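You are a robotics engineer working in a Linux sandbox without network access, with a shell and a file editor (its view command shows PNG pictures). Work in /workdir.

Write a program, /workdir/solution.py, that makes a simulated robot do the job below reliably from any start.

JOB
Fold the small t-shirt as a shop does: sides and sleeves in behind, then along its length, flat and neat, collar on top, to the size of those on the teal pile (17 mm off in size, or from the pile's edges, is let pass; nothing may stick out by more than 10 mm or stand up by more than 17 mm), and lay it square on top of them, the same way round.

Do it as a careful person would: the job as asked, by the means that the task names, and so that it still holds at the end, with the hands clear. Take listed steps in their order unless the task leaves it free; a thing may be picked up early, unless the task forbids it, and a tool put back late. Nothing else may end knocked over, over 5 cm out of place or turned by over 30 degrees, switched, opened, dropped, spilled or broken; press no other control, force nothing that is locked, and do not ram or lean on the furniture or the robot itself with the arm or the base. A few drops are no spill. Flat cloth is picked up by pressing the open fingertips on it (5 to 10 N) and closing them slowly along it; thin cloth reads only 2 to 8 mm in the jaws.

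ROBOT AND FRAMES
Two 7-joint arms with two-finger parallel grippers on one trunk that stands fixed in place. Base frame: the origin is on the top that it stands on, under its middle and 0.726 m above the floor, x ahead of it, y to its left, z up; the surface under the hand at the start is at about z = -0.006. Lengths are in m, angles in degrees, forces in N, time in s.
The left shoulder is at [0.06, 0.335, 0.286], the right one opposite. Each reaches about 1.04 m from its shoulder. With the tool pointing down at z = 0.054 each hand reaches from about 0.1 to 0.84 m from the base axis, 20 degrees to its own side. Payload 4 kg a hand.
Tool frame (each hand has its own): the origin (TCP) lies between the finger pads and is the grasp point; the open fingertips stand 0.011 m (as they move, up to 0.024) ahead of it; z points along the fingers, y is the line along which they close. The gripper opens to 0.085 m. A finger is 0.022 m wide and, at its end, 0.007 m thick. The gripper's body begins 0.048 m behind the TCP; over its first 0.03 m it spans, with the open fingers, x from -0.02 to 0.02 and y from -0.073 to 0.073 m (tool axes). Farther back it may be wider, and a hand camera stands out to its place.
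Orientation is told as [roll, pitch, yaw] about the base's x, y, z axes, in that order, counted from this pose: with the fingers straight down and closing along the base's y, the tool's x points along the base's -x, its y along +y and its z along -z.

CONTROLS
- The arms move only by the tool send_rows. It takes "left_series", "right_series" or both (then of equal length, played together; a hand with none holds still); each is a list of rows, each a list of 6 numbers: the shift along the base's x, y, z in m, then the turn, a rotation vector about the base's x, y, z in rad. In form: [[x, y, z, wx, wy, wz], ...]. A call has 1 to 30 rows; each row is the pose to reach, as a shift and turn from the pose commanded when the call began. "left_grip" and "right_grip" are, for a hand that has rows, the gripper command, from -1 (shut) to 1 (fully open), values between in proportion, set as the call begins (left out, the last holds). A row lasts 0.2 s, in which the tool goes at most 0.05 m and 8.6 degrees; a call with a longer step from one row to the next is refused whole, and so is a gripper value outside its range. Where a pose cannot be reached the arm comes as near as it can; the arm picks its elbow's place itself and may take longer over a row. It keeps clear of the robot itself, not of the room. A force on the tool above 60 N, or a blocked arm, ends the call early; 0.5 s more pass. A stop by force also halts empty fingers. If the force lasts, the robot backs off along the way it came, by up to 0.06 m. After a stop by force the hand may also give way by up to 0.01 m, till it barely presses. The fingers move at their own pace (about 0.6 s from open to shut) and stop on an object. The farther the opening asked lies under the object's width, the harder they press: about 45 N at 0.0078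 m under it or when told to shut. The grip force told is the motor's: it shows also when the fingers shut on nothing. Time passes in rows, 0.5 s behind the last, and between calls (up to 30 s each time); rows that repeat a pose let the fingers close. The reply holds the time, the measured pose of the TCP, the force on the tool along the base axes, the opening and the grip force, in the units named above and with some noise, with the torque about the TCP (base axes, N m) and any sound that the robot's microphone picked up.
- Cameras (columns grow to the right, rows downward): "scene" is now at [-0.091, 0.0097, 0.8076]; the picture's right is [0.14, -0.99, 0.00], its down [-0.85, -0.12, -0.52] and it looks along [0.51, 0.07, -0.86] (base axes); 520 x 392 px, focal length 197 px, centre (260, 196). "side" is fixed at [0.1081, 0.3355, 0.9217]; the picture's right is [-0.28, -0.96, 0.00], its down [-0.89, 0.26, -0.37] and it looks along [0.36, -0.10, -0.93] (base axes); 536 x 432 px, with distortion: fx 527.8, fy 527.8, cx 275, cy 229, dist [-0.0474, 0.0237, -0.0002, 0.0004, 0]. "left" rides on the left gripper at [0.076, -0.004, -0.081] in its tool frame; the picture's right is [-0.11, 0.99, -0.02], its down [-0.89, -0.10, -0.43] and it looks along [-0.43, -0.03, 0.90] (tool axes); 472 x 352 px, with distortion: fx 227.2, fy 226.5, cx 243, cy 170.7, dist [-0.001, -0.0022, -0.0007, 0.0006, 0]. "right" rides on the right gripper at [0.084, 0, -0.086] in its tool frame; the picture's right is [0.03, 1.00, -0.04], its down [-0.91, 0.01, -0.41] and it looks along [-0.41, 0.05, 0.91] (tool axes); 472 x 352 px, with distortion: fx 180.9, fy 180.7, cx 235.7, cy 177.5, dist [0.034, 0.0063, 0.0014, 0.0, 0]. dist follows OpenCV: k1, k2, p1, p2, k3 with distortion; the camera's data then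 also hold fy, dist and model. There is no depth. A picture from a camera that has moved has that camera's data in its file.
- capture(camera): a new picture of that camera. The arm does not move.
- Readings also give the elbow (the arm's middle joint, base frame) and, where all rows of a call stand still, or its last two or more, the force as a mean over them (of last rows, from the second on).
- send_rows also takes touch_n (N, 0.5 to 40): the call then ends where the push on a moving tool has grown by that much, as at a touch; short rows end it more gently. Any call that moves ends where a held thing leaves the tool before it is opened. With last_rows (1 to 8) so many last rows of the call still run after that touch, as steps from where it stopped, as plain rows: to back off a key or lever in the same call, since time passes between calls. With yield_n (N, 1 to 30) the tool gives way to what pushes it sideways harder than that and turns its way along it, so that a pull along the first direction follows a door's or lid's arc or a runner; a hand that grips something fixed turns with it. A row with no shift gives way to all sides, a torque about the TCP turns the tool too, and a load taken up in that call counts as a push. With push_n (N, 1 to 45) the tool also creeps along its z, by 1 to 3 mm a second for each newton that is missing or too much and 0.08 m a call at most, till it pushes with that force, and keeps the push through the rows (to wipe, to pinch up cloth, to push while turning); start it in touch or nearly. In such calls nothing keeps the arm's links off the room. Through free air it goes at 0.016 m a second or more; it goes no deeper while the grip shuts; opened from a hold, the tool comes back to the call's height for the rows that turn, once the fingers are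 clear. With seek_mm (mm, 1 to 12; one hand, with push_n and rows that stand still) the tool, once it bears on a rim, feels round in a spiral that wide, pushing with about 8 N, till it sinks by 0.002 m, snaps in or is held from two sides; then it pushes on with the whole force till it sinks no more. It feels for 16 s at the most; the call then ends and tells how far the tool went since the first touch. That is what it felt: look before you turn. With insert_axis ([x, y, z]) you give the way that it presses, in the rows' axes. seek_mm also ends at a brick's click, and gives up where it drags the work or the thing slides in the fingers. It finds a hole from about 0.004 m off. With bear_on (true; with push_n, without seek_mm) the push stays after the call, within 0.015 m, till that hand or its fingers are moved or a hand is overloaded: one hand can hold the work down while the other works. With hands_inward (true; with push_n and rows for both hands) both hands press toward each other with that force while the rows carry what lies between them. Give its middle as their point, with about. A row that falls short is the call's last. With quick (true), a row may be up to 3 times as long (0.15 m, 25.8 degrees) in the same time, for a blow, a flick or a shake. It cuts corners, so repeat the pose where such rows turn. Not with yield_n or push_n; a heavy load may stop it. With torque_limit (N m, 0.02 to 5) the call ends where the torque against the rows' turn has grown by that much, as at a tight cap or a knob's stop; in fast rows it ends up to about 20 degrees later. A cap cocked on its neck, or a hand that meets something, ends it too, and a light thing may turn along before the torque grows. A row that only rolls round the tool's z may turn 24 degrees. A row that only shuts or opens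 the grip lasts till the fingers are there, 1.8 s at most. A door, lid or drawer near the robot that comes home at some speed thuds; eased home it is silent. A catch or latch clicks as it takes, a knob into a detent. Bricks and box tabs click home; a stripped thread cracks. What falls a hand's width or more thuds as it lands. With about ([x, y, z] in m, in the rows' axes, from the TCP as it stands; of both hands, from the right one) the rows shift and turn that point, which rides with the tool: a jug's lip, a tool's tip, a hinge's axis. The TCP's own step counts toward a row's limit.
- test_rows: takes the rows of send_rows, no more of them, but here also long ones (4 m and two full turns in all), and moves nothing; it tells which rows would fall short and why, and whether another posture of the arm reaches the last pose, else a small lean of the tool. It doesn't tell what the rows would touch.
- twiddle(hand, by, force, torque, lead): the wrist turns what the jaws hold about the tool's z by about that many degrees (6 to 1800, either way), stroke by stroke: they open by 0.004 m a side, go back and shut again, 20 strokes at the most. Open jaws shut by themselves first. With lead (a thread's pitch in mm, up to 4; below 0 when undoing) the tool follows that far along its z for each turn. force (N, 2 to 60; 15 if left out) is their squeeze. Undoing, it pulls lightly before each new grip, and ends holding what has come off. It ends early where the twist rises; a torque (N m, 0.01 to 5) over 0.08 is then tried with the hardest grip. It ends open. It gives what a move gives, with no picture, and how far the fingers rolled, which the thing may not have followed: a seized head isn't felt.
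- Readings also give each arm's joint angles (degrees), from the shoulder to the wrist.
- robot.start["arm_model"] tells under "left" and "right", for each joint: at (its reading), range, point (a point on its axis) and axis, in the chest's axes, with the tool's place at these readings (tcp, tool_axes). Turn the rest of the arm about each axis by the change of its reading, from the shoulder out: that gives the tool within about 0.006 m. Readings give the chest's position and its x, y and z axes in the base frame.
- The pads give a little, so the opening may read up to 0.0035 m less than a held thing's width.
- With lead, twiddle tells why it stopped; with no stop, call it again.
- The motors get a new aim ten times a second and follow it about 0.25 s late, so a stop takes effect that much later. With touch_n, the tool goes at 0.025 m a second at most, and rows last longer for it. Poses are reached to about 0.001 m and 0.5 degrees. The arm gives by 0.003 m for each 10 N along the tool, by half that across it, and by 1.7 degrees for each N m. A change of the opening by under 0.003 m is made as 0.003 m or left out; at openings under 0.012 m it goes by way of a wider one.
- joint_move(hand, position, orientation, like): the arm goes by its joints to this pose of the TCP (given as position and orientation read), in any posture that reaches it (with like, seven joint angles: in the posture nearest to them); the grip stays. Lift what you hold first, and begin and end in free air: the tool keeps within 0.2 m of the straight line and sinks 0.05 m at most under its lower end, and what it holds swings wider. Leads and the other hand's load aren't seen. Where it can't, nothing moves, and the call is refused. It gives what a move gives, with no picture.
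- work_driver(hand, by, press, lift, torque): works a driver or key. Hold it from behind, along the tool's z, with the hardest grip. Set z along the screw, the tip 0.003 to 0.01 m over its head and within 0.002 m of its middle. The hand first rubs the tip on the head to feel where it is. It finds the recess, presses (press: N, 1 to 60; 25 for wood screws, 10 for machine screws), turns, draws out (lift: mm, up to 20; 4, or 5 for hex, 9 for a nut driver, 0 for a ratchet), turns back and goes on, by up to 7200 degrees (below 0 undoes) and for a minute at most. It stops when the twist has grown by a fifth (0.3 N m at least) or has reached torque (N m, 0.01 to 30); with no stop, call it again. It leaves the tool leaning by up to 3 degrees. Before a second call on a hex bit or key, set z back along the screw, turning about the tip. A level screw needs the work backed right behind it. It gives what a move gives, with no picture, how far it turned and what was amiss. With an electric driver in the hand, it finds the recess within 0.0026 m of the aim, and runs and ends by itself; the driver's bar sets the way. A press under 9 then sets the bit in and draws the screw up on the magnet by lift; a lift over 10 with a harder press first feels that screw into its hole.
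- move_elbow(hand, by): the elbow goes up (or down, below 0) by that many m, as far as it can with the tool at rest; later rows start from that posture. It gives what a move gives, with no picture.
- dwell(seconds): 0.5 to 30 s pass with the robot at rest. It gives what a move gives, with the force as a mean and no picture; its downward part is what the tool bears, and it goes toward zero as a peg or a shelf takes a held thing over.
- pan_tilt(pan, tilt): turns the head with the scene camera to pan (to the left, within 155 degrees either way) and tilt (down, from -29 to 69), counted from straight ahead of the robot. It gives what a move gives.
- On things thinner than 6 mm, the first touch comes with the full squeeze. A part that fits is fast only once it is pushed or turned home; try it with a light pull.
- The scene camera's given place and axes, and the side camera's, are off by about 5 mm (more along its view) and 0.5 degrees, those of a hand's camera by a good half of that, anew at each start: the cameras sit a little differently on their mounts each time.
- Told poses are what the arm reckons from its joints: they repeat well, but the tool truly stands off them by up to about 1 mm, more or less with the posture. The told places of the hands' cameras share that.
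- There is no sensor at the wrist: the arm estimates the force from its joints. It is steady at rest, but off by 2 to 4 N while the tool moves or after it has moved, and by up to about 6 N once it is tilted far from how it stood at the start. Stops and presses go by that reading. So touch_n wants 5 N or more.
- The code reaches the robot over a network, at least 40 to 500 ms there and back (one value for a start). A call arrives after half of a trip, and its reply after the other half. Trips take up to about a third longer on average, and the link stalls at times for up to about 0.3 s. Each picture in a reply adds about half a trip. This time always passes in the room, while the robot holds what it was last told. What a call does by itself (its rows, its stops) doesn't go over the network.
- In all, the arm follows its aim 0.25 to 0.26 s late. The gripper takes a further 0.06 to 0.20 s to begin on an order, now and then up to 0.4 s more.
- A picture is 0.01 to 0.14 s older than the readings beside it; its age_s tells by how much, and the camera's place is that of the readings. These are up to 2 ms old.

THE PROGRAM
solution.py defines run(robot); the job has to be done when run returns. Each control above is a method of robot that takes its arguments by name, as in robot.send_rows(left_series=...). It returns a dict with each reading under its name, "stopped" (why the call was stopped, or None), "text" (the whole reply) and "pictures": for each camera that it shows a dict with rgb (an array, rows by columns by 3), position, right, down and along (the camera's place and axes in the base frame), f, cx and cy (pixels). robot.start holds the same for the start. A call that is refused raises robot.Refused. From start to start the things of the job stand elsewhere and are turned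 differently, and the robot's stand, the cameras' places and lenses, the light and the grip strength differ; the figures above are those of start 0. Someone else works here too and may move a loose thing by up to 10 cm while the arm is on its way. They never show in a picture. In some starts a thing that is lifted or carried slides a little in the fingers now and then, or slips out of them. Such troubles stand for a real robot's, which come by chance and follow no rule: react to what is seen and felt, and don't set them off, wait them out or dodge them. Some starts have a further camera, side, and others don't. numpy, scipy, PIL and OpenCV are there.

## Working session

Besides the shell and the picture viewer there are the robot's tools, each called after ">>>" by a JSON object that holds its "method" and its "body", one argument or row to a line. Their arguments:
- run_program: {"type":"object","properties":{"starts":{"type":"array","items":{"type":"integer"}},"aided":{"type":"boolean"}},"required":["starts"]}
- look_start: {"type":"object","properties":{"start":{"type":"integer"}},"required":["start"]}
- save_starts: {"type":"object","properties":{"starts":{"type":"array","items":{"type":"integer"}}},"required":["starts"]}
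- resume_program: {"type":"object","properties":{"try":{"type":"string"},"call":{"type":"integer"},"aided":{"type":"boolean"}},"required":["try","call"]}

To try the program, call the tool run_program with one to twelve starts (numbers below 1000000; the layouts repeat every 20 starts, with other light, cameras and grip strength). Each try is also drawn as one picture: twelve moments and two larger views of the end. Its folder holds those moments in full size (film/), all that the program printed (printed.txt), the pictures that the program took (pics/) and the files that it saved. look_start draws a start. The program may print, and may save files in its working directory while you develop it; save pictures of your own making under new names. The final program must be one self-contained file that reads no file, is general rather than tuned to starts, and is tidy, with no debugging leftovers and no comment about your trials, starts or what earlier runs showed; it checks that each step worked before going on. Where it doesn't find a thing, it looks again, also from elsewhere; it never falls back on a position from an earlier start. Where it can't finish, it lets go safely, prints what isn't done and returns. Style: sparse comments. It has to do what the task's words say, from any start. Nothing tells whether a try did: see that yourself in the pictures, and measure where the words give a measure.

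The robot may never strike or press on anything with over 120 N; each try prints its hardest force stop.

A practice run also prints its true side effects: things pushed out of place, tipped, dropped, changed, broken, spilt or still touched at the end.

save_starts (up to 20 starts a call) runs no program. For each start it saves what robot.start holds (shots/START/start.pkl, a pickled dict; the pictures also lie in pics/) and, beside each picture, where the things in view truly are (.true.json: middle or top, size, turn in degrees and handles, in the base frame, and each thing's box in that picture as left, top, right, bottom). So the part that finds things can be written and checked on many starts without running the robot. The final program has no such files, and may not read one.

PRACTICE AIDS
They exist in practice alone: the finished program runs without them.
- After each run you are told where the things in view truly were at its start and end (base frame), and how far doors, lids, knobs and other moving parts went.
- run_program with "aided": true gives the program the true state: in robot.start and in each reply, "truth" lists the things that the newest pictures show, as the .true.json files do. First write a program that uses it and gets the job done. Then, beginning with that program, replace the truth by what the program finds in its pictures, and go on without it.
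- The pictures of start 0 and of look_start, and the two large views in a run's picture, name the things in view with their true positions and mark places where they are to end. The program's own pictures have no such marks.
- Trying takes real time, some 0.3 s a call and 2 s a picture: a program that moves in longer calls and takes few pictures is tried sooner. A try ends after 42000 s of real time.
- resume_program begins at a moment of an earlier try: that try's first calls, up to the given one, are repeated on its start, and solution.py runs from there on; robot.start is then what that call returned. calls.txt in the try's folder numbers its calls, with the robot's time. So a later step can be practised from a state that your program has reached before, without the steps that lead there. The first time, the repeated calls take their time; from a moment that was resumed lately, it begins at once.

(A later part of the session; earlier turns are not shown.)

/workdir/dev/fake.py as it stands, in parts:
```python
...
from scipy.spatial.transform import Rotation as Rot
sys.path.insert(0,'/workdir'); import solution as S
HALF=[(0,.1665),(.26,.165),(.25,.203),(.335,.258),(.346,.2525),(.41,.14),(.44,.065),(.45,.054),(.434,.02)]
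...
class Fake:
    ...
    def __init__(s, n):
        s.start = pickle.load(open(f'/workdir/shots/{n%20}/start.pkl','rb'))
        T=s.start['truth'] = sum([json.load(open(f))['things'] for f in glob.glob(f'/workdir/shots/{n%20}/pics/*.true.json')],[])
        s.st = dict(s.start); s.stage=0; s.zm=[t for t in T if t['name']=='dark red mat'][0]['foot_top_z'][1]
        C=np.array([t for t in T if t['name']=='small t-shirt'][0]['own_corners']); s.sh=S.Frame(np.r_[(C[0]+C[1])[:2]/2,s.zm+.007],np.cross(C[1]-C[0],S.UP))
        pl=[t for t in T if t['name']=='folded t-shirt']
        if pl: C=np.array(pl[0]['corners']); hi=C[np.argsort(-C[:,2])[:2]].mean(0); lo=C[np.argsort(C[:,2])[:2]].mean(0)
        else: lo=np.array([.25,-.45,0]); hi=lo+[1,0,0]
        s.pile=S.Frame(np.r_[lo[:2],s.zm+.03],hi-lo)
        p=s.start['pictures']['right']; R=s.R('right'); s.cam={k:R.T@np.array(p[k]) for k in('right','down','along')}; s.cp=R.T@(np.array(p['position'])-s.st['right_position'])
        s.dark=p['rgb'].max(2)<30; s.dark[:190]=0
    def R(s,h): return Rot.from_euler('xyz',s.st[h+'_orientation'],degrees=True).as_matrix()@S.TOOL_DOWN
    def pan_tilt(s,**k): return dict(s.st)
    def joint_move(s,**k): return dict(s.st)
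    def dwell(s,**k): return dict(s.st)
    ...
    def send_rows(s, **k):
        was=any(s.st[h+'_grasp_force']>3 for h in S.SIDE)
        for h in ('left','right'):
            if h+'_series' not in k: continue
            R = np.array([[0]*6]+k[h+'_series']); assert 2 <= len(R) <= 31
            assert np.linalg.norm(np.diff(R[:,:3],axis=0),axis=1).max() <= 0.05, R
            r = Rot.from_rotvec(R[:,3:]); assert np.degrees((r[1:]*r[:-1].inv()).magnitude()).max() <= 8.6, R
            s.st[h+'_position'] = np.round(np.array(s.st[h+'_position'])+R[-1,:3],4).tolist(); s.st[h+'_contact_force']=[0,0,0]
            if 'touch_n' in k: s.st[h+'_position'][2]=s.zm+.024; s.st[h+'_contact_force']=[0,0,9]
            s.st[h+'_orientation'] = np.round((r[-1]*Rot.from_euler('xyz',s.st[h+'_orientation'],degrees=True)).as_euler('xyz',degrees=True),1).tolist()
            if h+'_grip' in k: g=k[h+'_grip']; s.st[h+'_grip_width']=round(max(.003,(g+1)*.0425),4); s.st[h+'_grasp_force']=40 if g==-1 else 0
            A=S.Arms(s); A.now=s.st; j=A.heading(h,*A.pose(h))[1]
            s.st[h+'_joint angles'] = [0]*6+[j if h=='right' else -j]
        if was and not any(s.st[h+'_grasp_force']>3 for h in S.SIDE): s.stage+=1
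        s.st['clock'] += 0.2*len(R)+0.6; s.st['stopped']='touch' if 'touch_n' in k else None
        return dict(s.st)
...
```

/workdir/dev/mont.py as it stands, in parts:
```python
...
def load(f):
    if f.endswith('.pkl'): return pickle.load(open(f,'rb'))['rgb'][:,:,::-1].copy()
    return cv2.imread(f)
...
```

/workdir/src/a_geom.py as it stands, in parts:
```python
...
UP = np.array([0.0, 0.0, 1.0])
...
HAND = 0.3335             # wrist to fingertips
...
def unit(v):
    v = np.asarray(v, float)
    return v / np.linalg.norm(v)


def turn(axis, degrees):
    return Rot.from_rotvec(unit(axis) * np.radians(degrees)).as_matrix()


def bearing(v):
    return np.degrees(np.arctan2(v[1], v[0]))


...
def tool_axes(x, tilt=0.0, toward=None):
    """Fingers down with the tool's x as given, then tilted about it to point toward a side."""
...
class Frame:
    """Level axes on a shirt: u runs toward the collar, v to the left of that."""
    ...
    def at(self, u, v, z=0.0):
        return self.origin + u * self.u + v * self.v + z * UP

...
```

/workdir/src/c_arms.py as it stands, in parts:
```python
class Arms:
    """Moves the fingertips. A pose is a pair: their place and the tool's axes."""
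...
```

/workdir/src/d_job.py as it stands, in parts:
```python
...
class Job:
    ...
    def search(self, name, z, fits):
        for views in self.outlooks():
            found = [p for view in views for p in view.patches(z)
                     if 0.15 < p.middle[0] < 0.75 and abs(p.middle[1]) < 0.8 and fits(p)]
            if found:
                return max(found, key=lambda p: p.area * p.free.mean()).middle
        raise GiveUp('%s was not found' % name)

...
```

View /workdir/a.png

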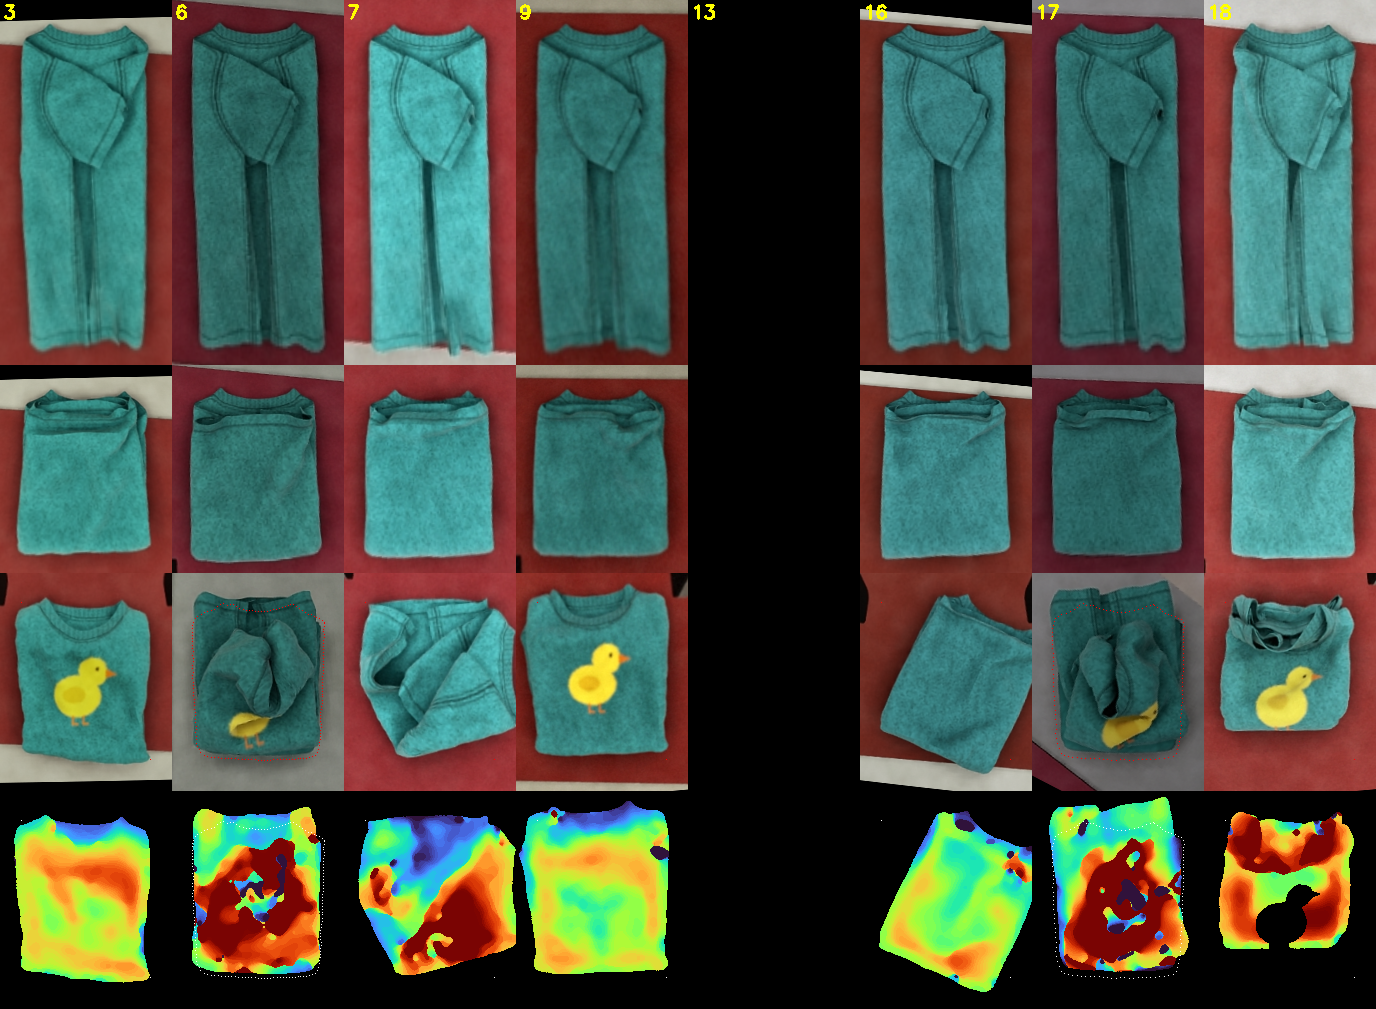

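```bash
cd /workdir && cat > dev/lay.py <<'E'
import pickle,glob,sys,re,json
exec(open('/workdir/src/a_geom.py').read())
def layouts():
    out={}
    for s in range(20):
        T=sum([json.load(open(f))['things'] for f in glob.glob(f'/workdir/shots/{s}/pics/*.true.json')],[])
        C=np.array([t for t in T if t['name']=='small t-shirt'][0]['own_corners']); sh=Frame(np.r_[(C[0]+C[1])[:2]/2,0],np.cross(C[1]-C[0],UP))
        mat=[t for t in T if t['name']=='dark red mat'][0]
        js=[f for f in glob.glob('/workdir/runs/*/job.pk') if int(re.search(r'start(\d+)',f).group(1))%20==s and 'pile' in pickle.load(open(f,'rb'))]
        pl=[t for t in T if t['name']=='folded t-shirt']
        if js: p=Frame(*pickle.load(open(sorted(js)[0],'rb'))['pile'][1:]) if '013_' not in sorted(js)[0] else None
        else: p=None
        if p is None and pl:
            C=np.array(pl[0]['corners']); hi=C[np.argsort(-C[:,2])[:2]].mean(0); lo=C[np.argsort(C[:,2])[:2]].mean(0); u=unit((hi-lo)*[1,1,0]); u*=np.sign(u[0]); p=Frame(np.r_[pl[0]['centre'][:2],.03]-.108*u,u)
        out[s]=sh,p,mat
    return out
if __name__=='__main__':
  SH=np.array([.06,.335,.286])
  for s,(sh,p,mat) in layouts().items():
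    if p is None: print(s,'?'); continue
    need=[]
    for u,z in ((.23,.2),(.13,.11),(.02,.02)):
        tip=p.at(u,.063,z); best=None
        for lam in range(0,80):
            x=turn(p.u,-lam)@-p.v
            for tilt in sorted(range(-30,76,3),key=abs):
                if np.linalg.norm(tip-HAND*tool_axes(x,tilt,p.u)[:,2]-SH)<.715: best=(lam,tilt); break
            if best: break
        need.append((round(np.linalg.norm(tip-SH),2),best))
    print(s,'yaw %.0f'%bearing(p.u),np.round(p.at(.11,0)[:2],2),need)
  print(mat)
E
python3 dev/lay.py
```

```text
0 yaw 14 [ 0.4  -0.35] [(np.float64(0.74), (0, 42)), (np.float64(0.72), (0, 15)), (np.float64(0.73), (0, 0))]
1 yaw -4 [ 0.28 -0.42] [(np.float64(0.78), (0, 45)), (np.float64(0.75), (0, 21)), (np.float64(0.73), (0, 0))]
2 yaw -30 [ 0.46 -0.34] [(np.float64(0.86), (0, 39)), (np.float64(0.78), (0, 18)), (np.float64(0.71), (0, 0))]
3 yaw 30 [ 0.48 -0.46] [(np.float64(0.84), (29, 9)), (np.float64(0.85), (25, 0)), (np.float64(0.88), (23, -6))]
4 yaw -6 [ 0.4  -0.41] [(np.float64(0.84), (0, 54)), (np.float64(0.79), (0, 30)), (np.float64(0.76), (0, 6))]
5 ?
6 yaw -3 [ 0.32 -0.52] [(np.float64(0.88), (26, 45)), (np.float64(0.85), (18, 33)), (np.float64(0.84), (13, 24))]
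7 yaw 27 [ 0.4  -0.47] [(np.float64(0.82), (25, 3)), (np.float64(0.83), (21, 0)), (np.float64(0.86), (19, -12))]
8 yaw -16 [ 0.49 -0.42] [(np.float64(0.92), (0, 63)), (np.float64(0.85), (0, 39)), (np.float64(0.8), (0, 15))]
9 yaw -25 [ 0.43 -0.48] [(np.float64(0.96), (0, 72)), (np.float64(0.88), (0, 42)), (np.float64(0.82), (0, 21))]
10 yaw -26 [ 0.48 -0.55] [(np.float64(1.04), (65, 60)), (np.float64(0.97), (2, 75)), (np.float64(0.9), (0, 42))]
11 yaw -1 [ 0.43 -0.34] [(np.float64(0.79), (0, 36)), (np.float64(0.74), (0, 12)), (np.float64(0.71), (0, 0))]
12 yaw -12 [ 0.48 -0.44] [(np.float64(0.92), (0, 72)), (np.float64(0.86), (0, 45)), (np.float64(0.81), (0, 21))]
13 yaw -12 [ 0.32 -0.41] [(np.float64(0.81), (0, 42)), (np.float64(0.76), (0, 21)), (np.float64(0.73), (0, 0))]
14 yaw 11 [ 0.52 -0.29] [(np.float64(0.78), (0, 39)), (np.float64(0.74), (0, 15)), (np.float64(0.72), (0, 0))]
15 yaw 62 [ 0.51 -0.4 ] [(np.float64(0.75), (4, -30)), (np.float64(0.81), (5, -30)), (np.float64(0.89), (12, -30))]
16 yaw -62 [ 0.5  -0.44] [(np.float64(1.02), (0, 69)), (np.float64(0.93), (0, 42)), (np.float64(0.84), (0, 18))]
17 yaw -59 [ 0.39 -0.48] [(np.float64(0.99), (0, 60)), (np.float64(0.9), (0, 36)), (np.float64(0.81), (0, 15))]
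18 yaw 3 [ 0.29 -0.47] [(np.float64(0.81), (14, 48)), (np.float64(0.79), (10, 27)), (np.float64(0.79), (7, 12))]
19 yaw 19 [ 0.31 -0.42] [(np.float64(0.74), (11, 21)), (np.float64(0.74), (7, 0)), (np.float64(0.77), (4, -9))]
{'name': 'dark red mat', 'centre': [0.446, 0.03, 0.001], 'size': [0.6, 0.52, 0.004], 'yaw': -94.0, 'tilt': 0, 'foot_top_z': [-0.001, 0.003], 'box': [74, 24, 514, 437]}
```

```bash
cd /workdir && sed -e 's/F=\[[^]]*\]//' -e 's/ g=[0-9.]*//' runs/013_start18/log.txt | grep -v SNAP | awk -F'[][]' '$2>=26 && $2<=55' | grep -v 'pinch [lr]\|grip' | cut -c1-170; echo; grep 'stack.* r p' runs/013_start16/log.txt | sed -e 's/F=\[[^]]*\]//' | cut -c1-170;  grep 'stack/trace' runs/013_start9/log.txt | cut -c1-190; python3 -c "
import pickle; s=pickle.load(open('/workdir/shots/0/start.pkl','rb')); print(s['arm_model'])"
```

```text
[26] t=52.0 fold_side/let_go/trace l p=[0.2041, 0.0215, 0.1167] o=[-15.0, 0.0, -0.5]  w=0.0204 q=[4, 47, -83, 133, 70, 46, 48] 
[26] t=52.0 fold_side/let_go/trace r p=[0.5191, 0.0578, 0.1235] o=[14.9, 0.2, 179.1]  w=0.02 q=[44, 58, -4, 49, 14, 84, -50] 
[27] t=58.6 fold_side/survey/look/travel/trace l p=[0.4204, 0.3354, 0.2636] o=[0.0, -0.1, -129.9]  w=0.0851 q=[-41, 16, -51, 102, 13, 68, -64] 
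[27] t=58.6 fold_side/survey/look/travel/trace r p=[0.515, -0.0046, 0.2871] o=[-0.1, 0.0, 179.7]  w=0.0851 q=[31, 36, -10, 60, 6, 84, -39] 
[29] t=61.1 fold_side/spread_elbows l p=[0.4206, 0.3355, 0.2635] o=[0.0, -0.1, -130.1]  w=0.0851 q=[-21, 12, -24, 103, 5, 66, -54] 
[30] t=66.6 fold_side/pinch/travel/trace l p=[0.5307, 0.2303, 0.0816] o=[12.0, 0.0, 179.9]  w=0.0344 q=[-16, 43, -32, 98, 14, 42, -19] 
[30] t=66.6 fold_side/pinch/travel/trace r p=[0.2068, 0.149, 0.0812] o=[-9.8, 2.8, -1.0]  w=0.0318 q=[49, 57, -48, 79, 39, 72, 78] 
[32] t=68.5 fold_side/pinch/trace l p=[0.5316, 0.2309, 0.0304] o=[12.0, 0.0, 179.4]  w=0.0344 q=[-14, 48, -29, 100, 16, 36, -19] 
[32] t=68.5 fold_side/pinch/trace r p=[0.2082, 0.1477, 0.0304] o=[-9.8, 2.8, -1.1]  w=0.0318 q=[49, 61, -46, 81, 41, 67, 76] 
[36] t=76.1 fold_side/trace l p=[0.528, -0.0629, 0.0431] o=[-14.9, -0.3, 179.7]  w=0.0033 q=[39, 65, -17, 49, 25, 79, -55] 
[36] t=76.1 fold_side/trace r p=[0.2041, -0.0182, 0.0371] o=[14.9, 0.1, -0.3]  w=0.0022 q=[58, 31, 0, 139, 72, -8, 50] 
[38] t=79.6 fold_side/let_go/trace l p=[0.5276, -0.097, 0.1235] o=[-14.5, 0.3, 179.7]  w=0.02 q=[43, 64, -16, 36, 24, 93, -53] 
[38] t=79.6 fold_side/let_go/trace r p=[0.2041, -0.053, 0.1172] o=[15.0, 0.2, -0.5]  w=0.0204 q=[77, 14, 28, 140, 133, -23, -8] 
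[39] t=85.2 fold_length/survey/look/travel/trace l p=[0.4195, 0.3204, 0.2641] o=[0.0, 0.4, -130.1]  w=0.0851 q=[-5, 10, -7, 104, 2, 66, -53] 
[39] t=85.2 fold_length/survey/look/travel/trace r p=[0.5148, -0.0196, 0.2869] o=[0.4, 0.1, 179.5]  w=0.0851 q=[66, 62, 103, 64, 112, -113, -175] 
[41] t=86.4 fold_length/survey/look/travel/trace l p=[0.4207, 0.3205, 0.2637] o=[0.0, -0.3, -130.2]  w=0.0851 q=[-5, 10, -7, 103, 1, 66, -52] 
[41] t=86.4 fold_length/survey/look/travel/trace r p=[0.5137, -0.0187, 0.3011] o=[-0.1, -0.1, 179.6]  w=0.0851 q=[65, 63, 108, 62, 108, -117, -175] 
[43] t=87.6 fold_length/survey/look/travel/trace l p=[0.4195, 0.3209, 0.2639] o=[-0.4, 0.0, -129.7]  w=0.0851 q=[-5, 10, -7, 104, 2, 66, -54] 
[43] t=87.6 fold_length/survey/look/travel/trace r p=[0.5143, -0.0203, 0.3091] o=[-0.3, -0.1, 179.6]  w=0.0851 q=[64, 62, 108, 60, 108, -118, -176] 
[45] t=88.8 fold_length/survey/look/travel/trace l p=[0.4203, 0.3215, 0.2638] o=[0.3, 0.1, -130.2]  w=0.0851 q=[-5, 10, -7, 104, 1, 66, -52] 
[45] t=88.8 fold_length/survey/look/travel/trace r p=[0.513, -0.021, 0.3146] o=[-0.2, 0.3, 179.9]  w=0.0851 q=[65, 61, 108, 60, 108, -118, -175] 
[47] t=101.3 fold_length/spread_elbows r p=[0.5127, -0.0208, 0.3148] o=[-0.2, 0.5, 179.6]  w=0.0851 q=[27, 34, -16, 59, 9, 88, -40] 
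[48] t=104.3 fold_length/pinch/travel/trace l p=[0.1864, 0.0392, 0.0817] o=[9.8, -3.1, -110.4]  w=0.0363 q=[79, 21, 9, 137, 10, 14, -151] 
[48] t=104.3 fold_length/pinch/travel/trace r p=[0.1877, -0.08, 0.0798] o=[-6.8, 1.1, 109.1]  w=0.0359 q=[85, 21, 20, 139, -5, 18, -133] 
[50] t=106.2 fold_length/pinch/trace l p=[0.1862, 0.0397, 0.0307] o=[10.2, -2.8, -110.5]  w=0.0363 q=[81, 31, 12, 140, 10, 1, -152] 
[50] t=106.2 fold_length/pinch/trace r p=[0.1875, -0.0807, 0.0289] o=[-6.7, 1.1, 109.2]  w=0.0359 q=[79, 31, 13, 142, -9, 5, -130] 
[54] t=115.4 fold_length/trace l p=[0.6072, 0.0298, 0.0453] o=[-19.4, -3.1, -80.2]  w=0.0041 q=[22, 71, -1, 36, -12, 89, -120] 
[54] t=115.4 fold_length/trace r p=[0.6068, -0.0816, 0.045] o=[19.8, -2.8, 79.6]  w=0.0033 q=[23, 68, 15, 44, -24, 87, -110] 

[49] t=106.3 stack/find_bundle/look/travel/trace r p=[0.5836, -0.0095, 0.2036] o=[0.3, -0.1, -171.3]  w=0.0852 g=0.0 q=[24, 48, -20, 54, 15, 80, -31] 
[51] t=109.6 stack/pinch/travel/trace r p=[0.4591, -0.0276, 0.076] o=[-12.2, 0.2, 98.6]  w=0.054 g=0.1 q=[48, 36, 10, 105, 2, 28, -123] 
[53] t=111.7 stack/pinch/trace r p=[0.4589, -0.0267, 0.025] o=[-12.0, -0.2, 98.8]  w=0.054 g=0.2 q=[47, 42, 9, 107, 0, 21, -122] 
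[54] t=113.0 stack/pinch r p=[0.4672, -0.0257, 0.023] o=[-12.0, -0.2, 98.8]  w=0.0372 g=0.0 q=[46, 43, 9, 106, 0, 21, -122] 
[55] t=114.3 stack/pinch r p=[0.4756, -0.0244, 0.0239] o=[-12.2, -0.2, 98.8]  w=0.0189 g=1.3 q=[46, 44, 9, 104, 0, 22, -121] 
[56] t=115.8 stack/pinch r p=[0.4846, -0.0222, 0.0248] o=[-12.1, -0.4, 99.1]  w=0.0044 g=31.1 q=[44, 44, 7, 103, 2, 23, -122] 
[57] t=122.7 stack/trace r p=[0.5738, -0.1272, 0.0345] o=[-12.1, -0.4, -148.6]  w=0.004 g=30.8 q=[-9, 63, -50, 78, 37, 60, -11] 
[58] t=126.5 stack/trace r p=[0.6317, -0.002, 0.0377] o=[-7.9, 1.3, -81.6]  w=0.004 g=30.7 q=[16, 77, -55, 35, 48, 88, 54] 
[59] t=127.5 stack/let_go/grip r p=[0.6316, -0.002, 0.0372] o=[-8.0, 1.3, -81.1]  w=0.0296 g=0.1 q=[16, 77, -55, 35, 48, 88, 55] 
[60] t=129.1 stack/let_go/trace r p=[0.6582, 0.0013, 0.1171] o=[-1.5, 3.6, -81.2]  w=0.03 g=0.1 q=[15, 70, -55, 35, 47, 87, 56] 
[61] t=132.2 stack/look_down/look/travel/trace r p=[0.524, -0.0153, 0.193] o=[-0.1, 18.4, -171.6]  w=0.0852 g=0.0 q=[15, 35, -39, 91, 43, 52, -62] 
[60] t=145.4 stack/trace l p=[0.5388, 0.0604, 0.2971] o=[0.0, -3.1, -81.2] F=[1.6, -0.3, -3.1] w=0.0067 g=5.5 q=[24, 33, -8, 63, 2, 82, -129] 
[60] t=145.4 stack/trace r p=[0.5586, -0.0746, 0.2965] o=[0.0, -2.5, 98.1] F=[1.5, -2.4, -0.6] w=0.0051 g=20.3 q=[27, 35, 2, 59, -4, 85, -106] 
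[64] t=153.9 stack/trace l p=[0.602, 0.0674, 0.0497] o=[-24.8, -3.3, -79.4] F=[0.8, 1.4, -1.3] w=0.0064 g=3.7 q=[16, 72, -10, 34, -6, 94, -120] 
[64] t=153.9 stack/trace r p=[0.6193, -0.0666, 0.0512] o=[17.4, -4.7, 96.0] F=[1.3, -1.1, -0.3] w=0.0048 g=19.6 q=[21, 70, 2, 35, -11, 91, -102] 
{'left': {'at': [2.03, 37.58, 44.65, 75.16, -26.02, 77.53, -137.92], 'range': [[-175.0, 175.0], [-126.0, 126.0], [-175.0, 175.0], [2.0, 145.0], [-175.0, 175.0], [-117.0, 117.0], [-175.0, 175.0]], 'point': [[0.06, 0.33, -0.1283], [0.0602, 0.3354, 0.0], [0.1886, 0.3372, 0.1668], [0.3202, 0.328, 0.3308], [0.4747, 0.4597, 0.2829], [0.5516, 0.5288, 0.26], [0.5516, 0.5287, 0.0925]], 'axis': [[0.0, 0.0, -1.0], [0.0354, 0.9994, 0.0], [0.6095, -0.0216, 0.7925], [-0.5314, 0.7307, 0.4285], [0.7248, 0.6541, -0.2164], [-0.6699, 0.7425, 0.0004], [-0.0007, -0.0001, -1.0]], 'slides': [False, False, False, False, False, False, False], 'tcp': [0.5515, 0.5287, -0.0495], 'tool_axes': [[-1.0, 0.0004, 0.0007], [0.0004, 1.0, -0.0001], [-0.0007, -0.0001, -1.0]]}, 'right': {'at': [39.74, 17.32, -5.25, 80.5, 1.59, 82.22, 135.04], 'range': [[-175.0, 175.0], [-126.0, 126.0], [-175.0, 175.0], [2.0, 145.0], [-175.0, 175.0], [-117.0, 117.0], [-175.0, 175.0]], 'point': [[0.06, -0.33, -0.1283], [0.0634, -0.3341, 0.0], [0.1157, -0.299, 0.2009], [0.1594, -0.2544, 0.4019], [0.301, -0.1039, 0.3739], [0.3751, -0.0296, 0.3596], [0.3751, -0.0295, 0.1922]], 'axis': [[0.0, 0.0, 1.0], [-0.6393, 0.7689, 0.0], [-0.229, -0.1904, -0.9546], [-0.7038, 0.7098, 0.0273], [-0.701, -0.7003, 0.1349], [-0.7067, 0.7075, -0.0002], [-0.0005, -0.0002, 1.0]], 'slides': [False, False, False, False, False, False, False], 'tcp': [0.3752, -0.0294, 0.0501], 'tool_axes': [[-1.0, -0.0002, -0.0005], [-0.0002, 1.0, 0.0002], [0.0005, 0.0002, -1.0]]}}
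```

```bash
cd /workdir && cat > dev/kin.py <<'E'
import numpy as np, cv2
def rod(v): return cv2.Rodrigues(np.asarray(v,float))[0]
class Arm:
    def __init__(s,m,q):
        s.at=np.radians(m['at']); s.lim=np.radians(m['range']); s.P=np.array(m['point'])+[0,0,.2857]; s.A=np.array(m['axis']); s.tcp=np.array(m['tcp'])+[0,0,.2857]; s.T=np.array(m['tool_axes']).T; s.q=np.radians(q)
    def fk(s,q=None):
        q=s.q if q is None else q; R=np.eye(3); t=np.zeros(3); P=[];A=[]
        for p,a,d in zip(s.P,s.A,q-s.at):
            P.append(R@p+t); A.append(R@a); Q=rod(a*d); t=t+R@(p-Q@p); R=R@Q
        return R@s.tcp+t,R@s.T,np.array(P),np.array(A)
    def go(s,p,T,n=25):
        for _ in range(n):
            x,R,P,A=s.fk(); e=np.r_[p-x,.3*cv2.Rodrigues(T@R.T)[0][:,0]]
            if np.linalg.norm(e)<2e-4: break
            J=np.vstack([np.cross(A,x-P).T,.3*A.T]); e2=e*min(1,.02/np.linalg.norm(e))
            for k in range(2):
                dq=J.T@np.linalg.solve(J@J.T+2e-4*np.eye(6),e2); bad=((s.q+dq<s.lim[:,0])|(s.q+dq>s.lim[:,1]))
                if not bad.any(): break
                J=J*~bad
            s.q=np.clip(s.q+dq,*s.lim.T)
        return np.linalg.norm(e)
    def balls(s):
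        x,R,P,A=s.fk(); z=R[:,2]; B=[]
        for a,b,r,n in((P[0]-[0,0,.15],P[1],.05,5),(P[1],P[3],.05,9),(P[3],P[5],.047,8),(P[5],x-.09*z,.042,8),(x-.06*z,x+.015*z,.016,4)):
            B+=[np.r_[c,r] for c in np.linspace(a,b,n)]
        B.append(np.r_[x-.1*z+.085*R[:,0],.033]); return np.array(B)
def gap(a,b):
    A,B=a.balls(),b.balls(); return (np.linalg.norm(A[:,None,:3]-B[None,:,:3],axis=2)-A[:,None,3]-B[None,:,3]).min()
E
python3 - <<'E'
p='/workdir/dev/fake.py'; s=open(p).read()
s=s.replace("import solution as S","import solution as S; import kin")
s=s.replace("        s.dark=p[","        s.arm={h:kin.Arm(s.start['arm_model'][h],s.start[h+'_joint angles']) for h in S.SIDE}; s.note=''\n        s.dark=p[")
s=s.replace("    def joint_move(s,**k): return dict(s.st)","""    def joint_move(s,hand,position,orientation,like):
        s.st[hand+'_position']=list(np.round(position,4).tolist()); s.st[hand+'_orientation']=np.round(orientation,1).tolist(); a=s.arm[hand]; q=a.q; a.q=np.radians(like); a.go(np.array(position),s.R(hand),100)
        s.st[hand+'_joint angles']=np.degrees(a.q).tolist(); s.st['clock']+=1+np.degrees(abs(q-a.q).max())/18; s.st['text']='clock'; return dict(s.st)""")
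s=s.replace("""        for h in ('left','right'):
            if h+'_series' not in k: continue
""","""        hs=[h for h in S.SIDE if h+'_series' in k]; worst={h:0 for h in hs}; g=1; jump=0; low=1
        for i in range(len(k[hs[0]+'_series'])):
            for h in hs:
                r=np.array(k[h+'_series'][i]); q=s.arm[h].q; worst[h]=max(worst[h],s.arm[h].go(s.st[h+'_position']+r[:3],kin.rod(r[3:])@s.R(h))); jump=max(jump,abs(q-s.arm[h].q).max()); low=min(low,s.arm[h].balls()[-1,2]-.033)
            g=min(g,kin.gap(*s.arm.values()))
        s.st['text']=' '.join(['%s short %.0f'%(h[0].upper(),e*1e3) for h,e in worst.items() if e>.003]+['GAP %.0f'%(g*1e3)]*int(g<.035)+['JUMP %.0f'%np.degrees(jump)]*int(jump>.5)+['CAM %.0f'%(low*1e3)]*int(low<.035)) or 'clock'
        for h in ('left','right'):
            if h+'_series' not in k: continue
""")
a=s.index("            A=S.Arms(s)"); b=s.index("        if was and")
s=s[:a]+"            s.st[h+'_joint angles']=np.degrees(s.arm[h].q).tolist()\n"+s[b:]
open(p,'w').write(s)
E
python3 dev/fake.py 18 16 9; python3 - <<'E'
import re
for s in (18,16):
    f=lambda p:[(m.group(1),m.group(2),m.group(3)) for m in (re.match(r'\[\d+\] t=\S+ (\S+) (\w) .* q=(\[.*\])',l) for l in open(p)) if m and ('fold_side/trace' in m.group(1) or 'fold_length/trace' in m.group(1) or 'let_go/tr' in m.group(1) or 'pinch/trace' in m.group(1) or 'find_pile' in m.group(1))]
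    for a,b in zip(f(f'/workdir/runs/013_start{s}/log.txt'),f(f'/tmp/start{s}/log.txt')):
        if a[1]=='r': print(s,a[0][:22],a[1],a[2],b[2])
E
grep NOTE /tmp/start{18,16,9}/log.txt
```

```text
18 140 4 5.9
16 136 4 5.0
9 142 4 6.2
18 explore/find_pile/look r [-84, 6, -52, 123, -5, 59, 125] [-91, 8, -60, 123, -3, 59, 122]
18 explore/find_pile/look r [-86, 16, -45, 114, 3, 62, 129] [-92, 18, -54, 114, 7, 63, 125]
18 fold_side/pinch/trace r [-12, 44, -18, 104, 2, 33, -3] [-22, 49, -33, 102, 22, 36, -20]
18 fold_side/trace r [42, 59, -4, 62, 15, 71, -51] [34, 61, -20, 60, 29, 74, -58]
18 fold_side/let_go/trace r [44, 58, -4, 49, 14, 84, -50] [37, 60, -21, 48, 28, 88, -55]
18 fold_side/pinch/trace r [49, 61, -46, 81, 41, 67, 76] [45, 68, -60, 80, 54, 75, 69]
18 fold_side/trace r [58, 31, 0, 139, 72, -8, 50] [18, 48, -58, 136, 95, 32, 28]
18 fold_side/let_go/trace r [77, 14, 28, 140, 133, -23, -8] [0, 36, -76, 136, 63, 33, 58]
18 fold_length/pinch/trac r [79, 31, 13, 142, -9, 5, -130] [73, 31, 6, 141, 32, 4, -170]
18 fold_length/trace r [23, 68, 15, 44, -24, 87, -110] [12, 70, -21, 42, 6, 86, -124]
18 fold_length/let_go/tra r [21, 64, 15, 34, -24, 96, -113] [12, 65, -21, 35, 6, 92, -124]
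18 stack/pinch/trace r [12, 52, -8, 81, -8, 44, -12] [-4, 60, -40, 77, 30, 50, -39]
18 stack/let_go/trace r [37, 75, -65, 141, 103, 118, -177] [46, 68, -65, 135, 92, 117, -175]
16 explore/find_pile/look r [-56, 39, -60, 95, 16, 65, 85] [-57, 40, -63, 95, 18, 65, 83]
16 explore/find_pile/look r [-63, 43, -60, 88, 19, 72, 94] [-64, 44, -61, 88, 21, 72, 93]
16 fold_side/pinch/trace r [-11, 55, -22, 80, 8, 49, 1] [-16, 57, -31, 80, 18, 50, -6]
16 fold_side/trace r [39, 64, -6, 51, 18, 74, -40] [35, 65, -17, 51, 28, 76, -45]
16 fold_side/let_go/trace r [42, 63, -6, 38, 17, 88, -38] [39, 64, -17, 38, 27, 89, -42]
16 fold_side/pinch/trace r [46, 60, -48, 89, 49, 67, 80] [43, 64, -55, 88, 55, 72, 76]
16 fold_side/trace r [15, 40, -37, 136, 80, 11, 65] [3, 50, -57, 135, 87, 28, 60]
16 fold_side/let_go/trace r [-13, 36, -70, 134, 50, 30, 96] [-16, 42, -77, 134, 57, 36, 88]
16 fold_length/pinch/trac r [47, 32, 0, 141, 5, 4, -113] [47, 32, 0, 141, 14, 3, -122]
16 fold_length/trace r [19, 71, -2, 35, -9, 82, -110] [17, 71, -10, 35, -1, 82, -112]
16 fold_length/let_go/tra r [18, 64, -3, 36, -8, 82, -111] [16, 64, -10, 35, -1, 82, -113]
16 stack/pinch/trace r [47, 42, 9, 107, 0, 21, -122] [43, 43, 4, 105, 10, 22, -130]
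16 stack/let_go/trace r [15, 70, -55, 35, 47, 87, 56] [14, 72, -60, 34, 51, 87, 55]
/tmp/start18/log.txt:NOTE 60 stack/trace ['L short 37 R short 58 GAP 10']
/tmp/start18/log.txt:NOTE 61 stack/let_go/grip ['L short 37 R short 58 GAP 10']
/tmp/start18/log.txt:NOTE 62 stack/let_go/trace ['L short 46 R short 66 GAP -4']
/tmp/start18/log.txt:NOTE 63 stack/look/travel/trace ['L short 23 R short 32 GAP 10 JUMP 70']
/tmp/start16/log.txt:NOTE 17 fold_side/pinch/travel/trace ['GAP 29']
/tmp/start16/log.txt:NOTE 19 fold_side/pinch/trace ['GAP 32']
/tmp/start9/log.txt:NOTE 18 fold_side/pinch/travel/trace ['GAP 22']
/tmp/start9/log.txt:NOTE 20 fold_side/pinch/trace ['GAP 27']
/tmp/start9/log.txt:NOTE 21 fold_side/pinch ['GAP 35']
```

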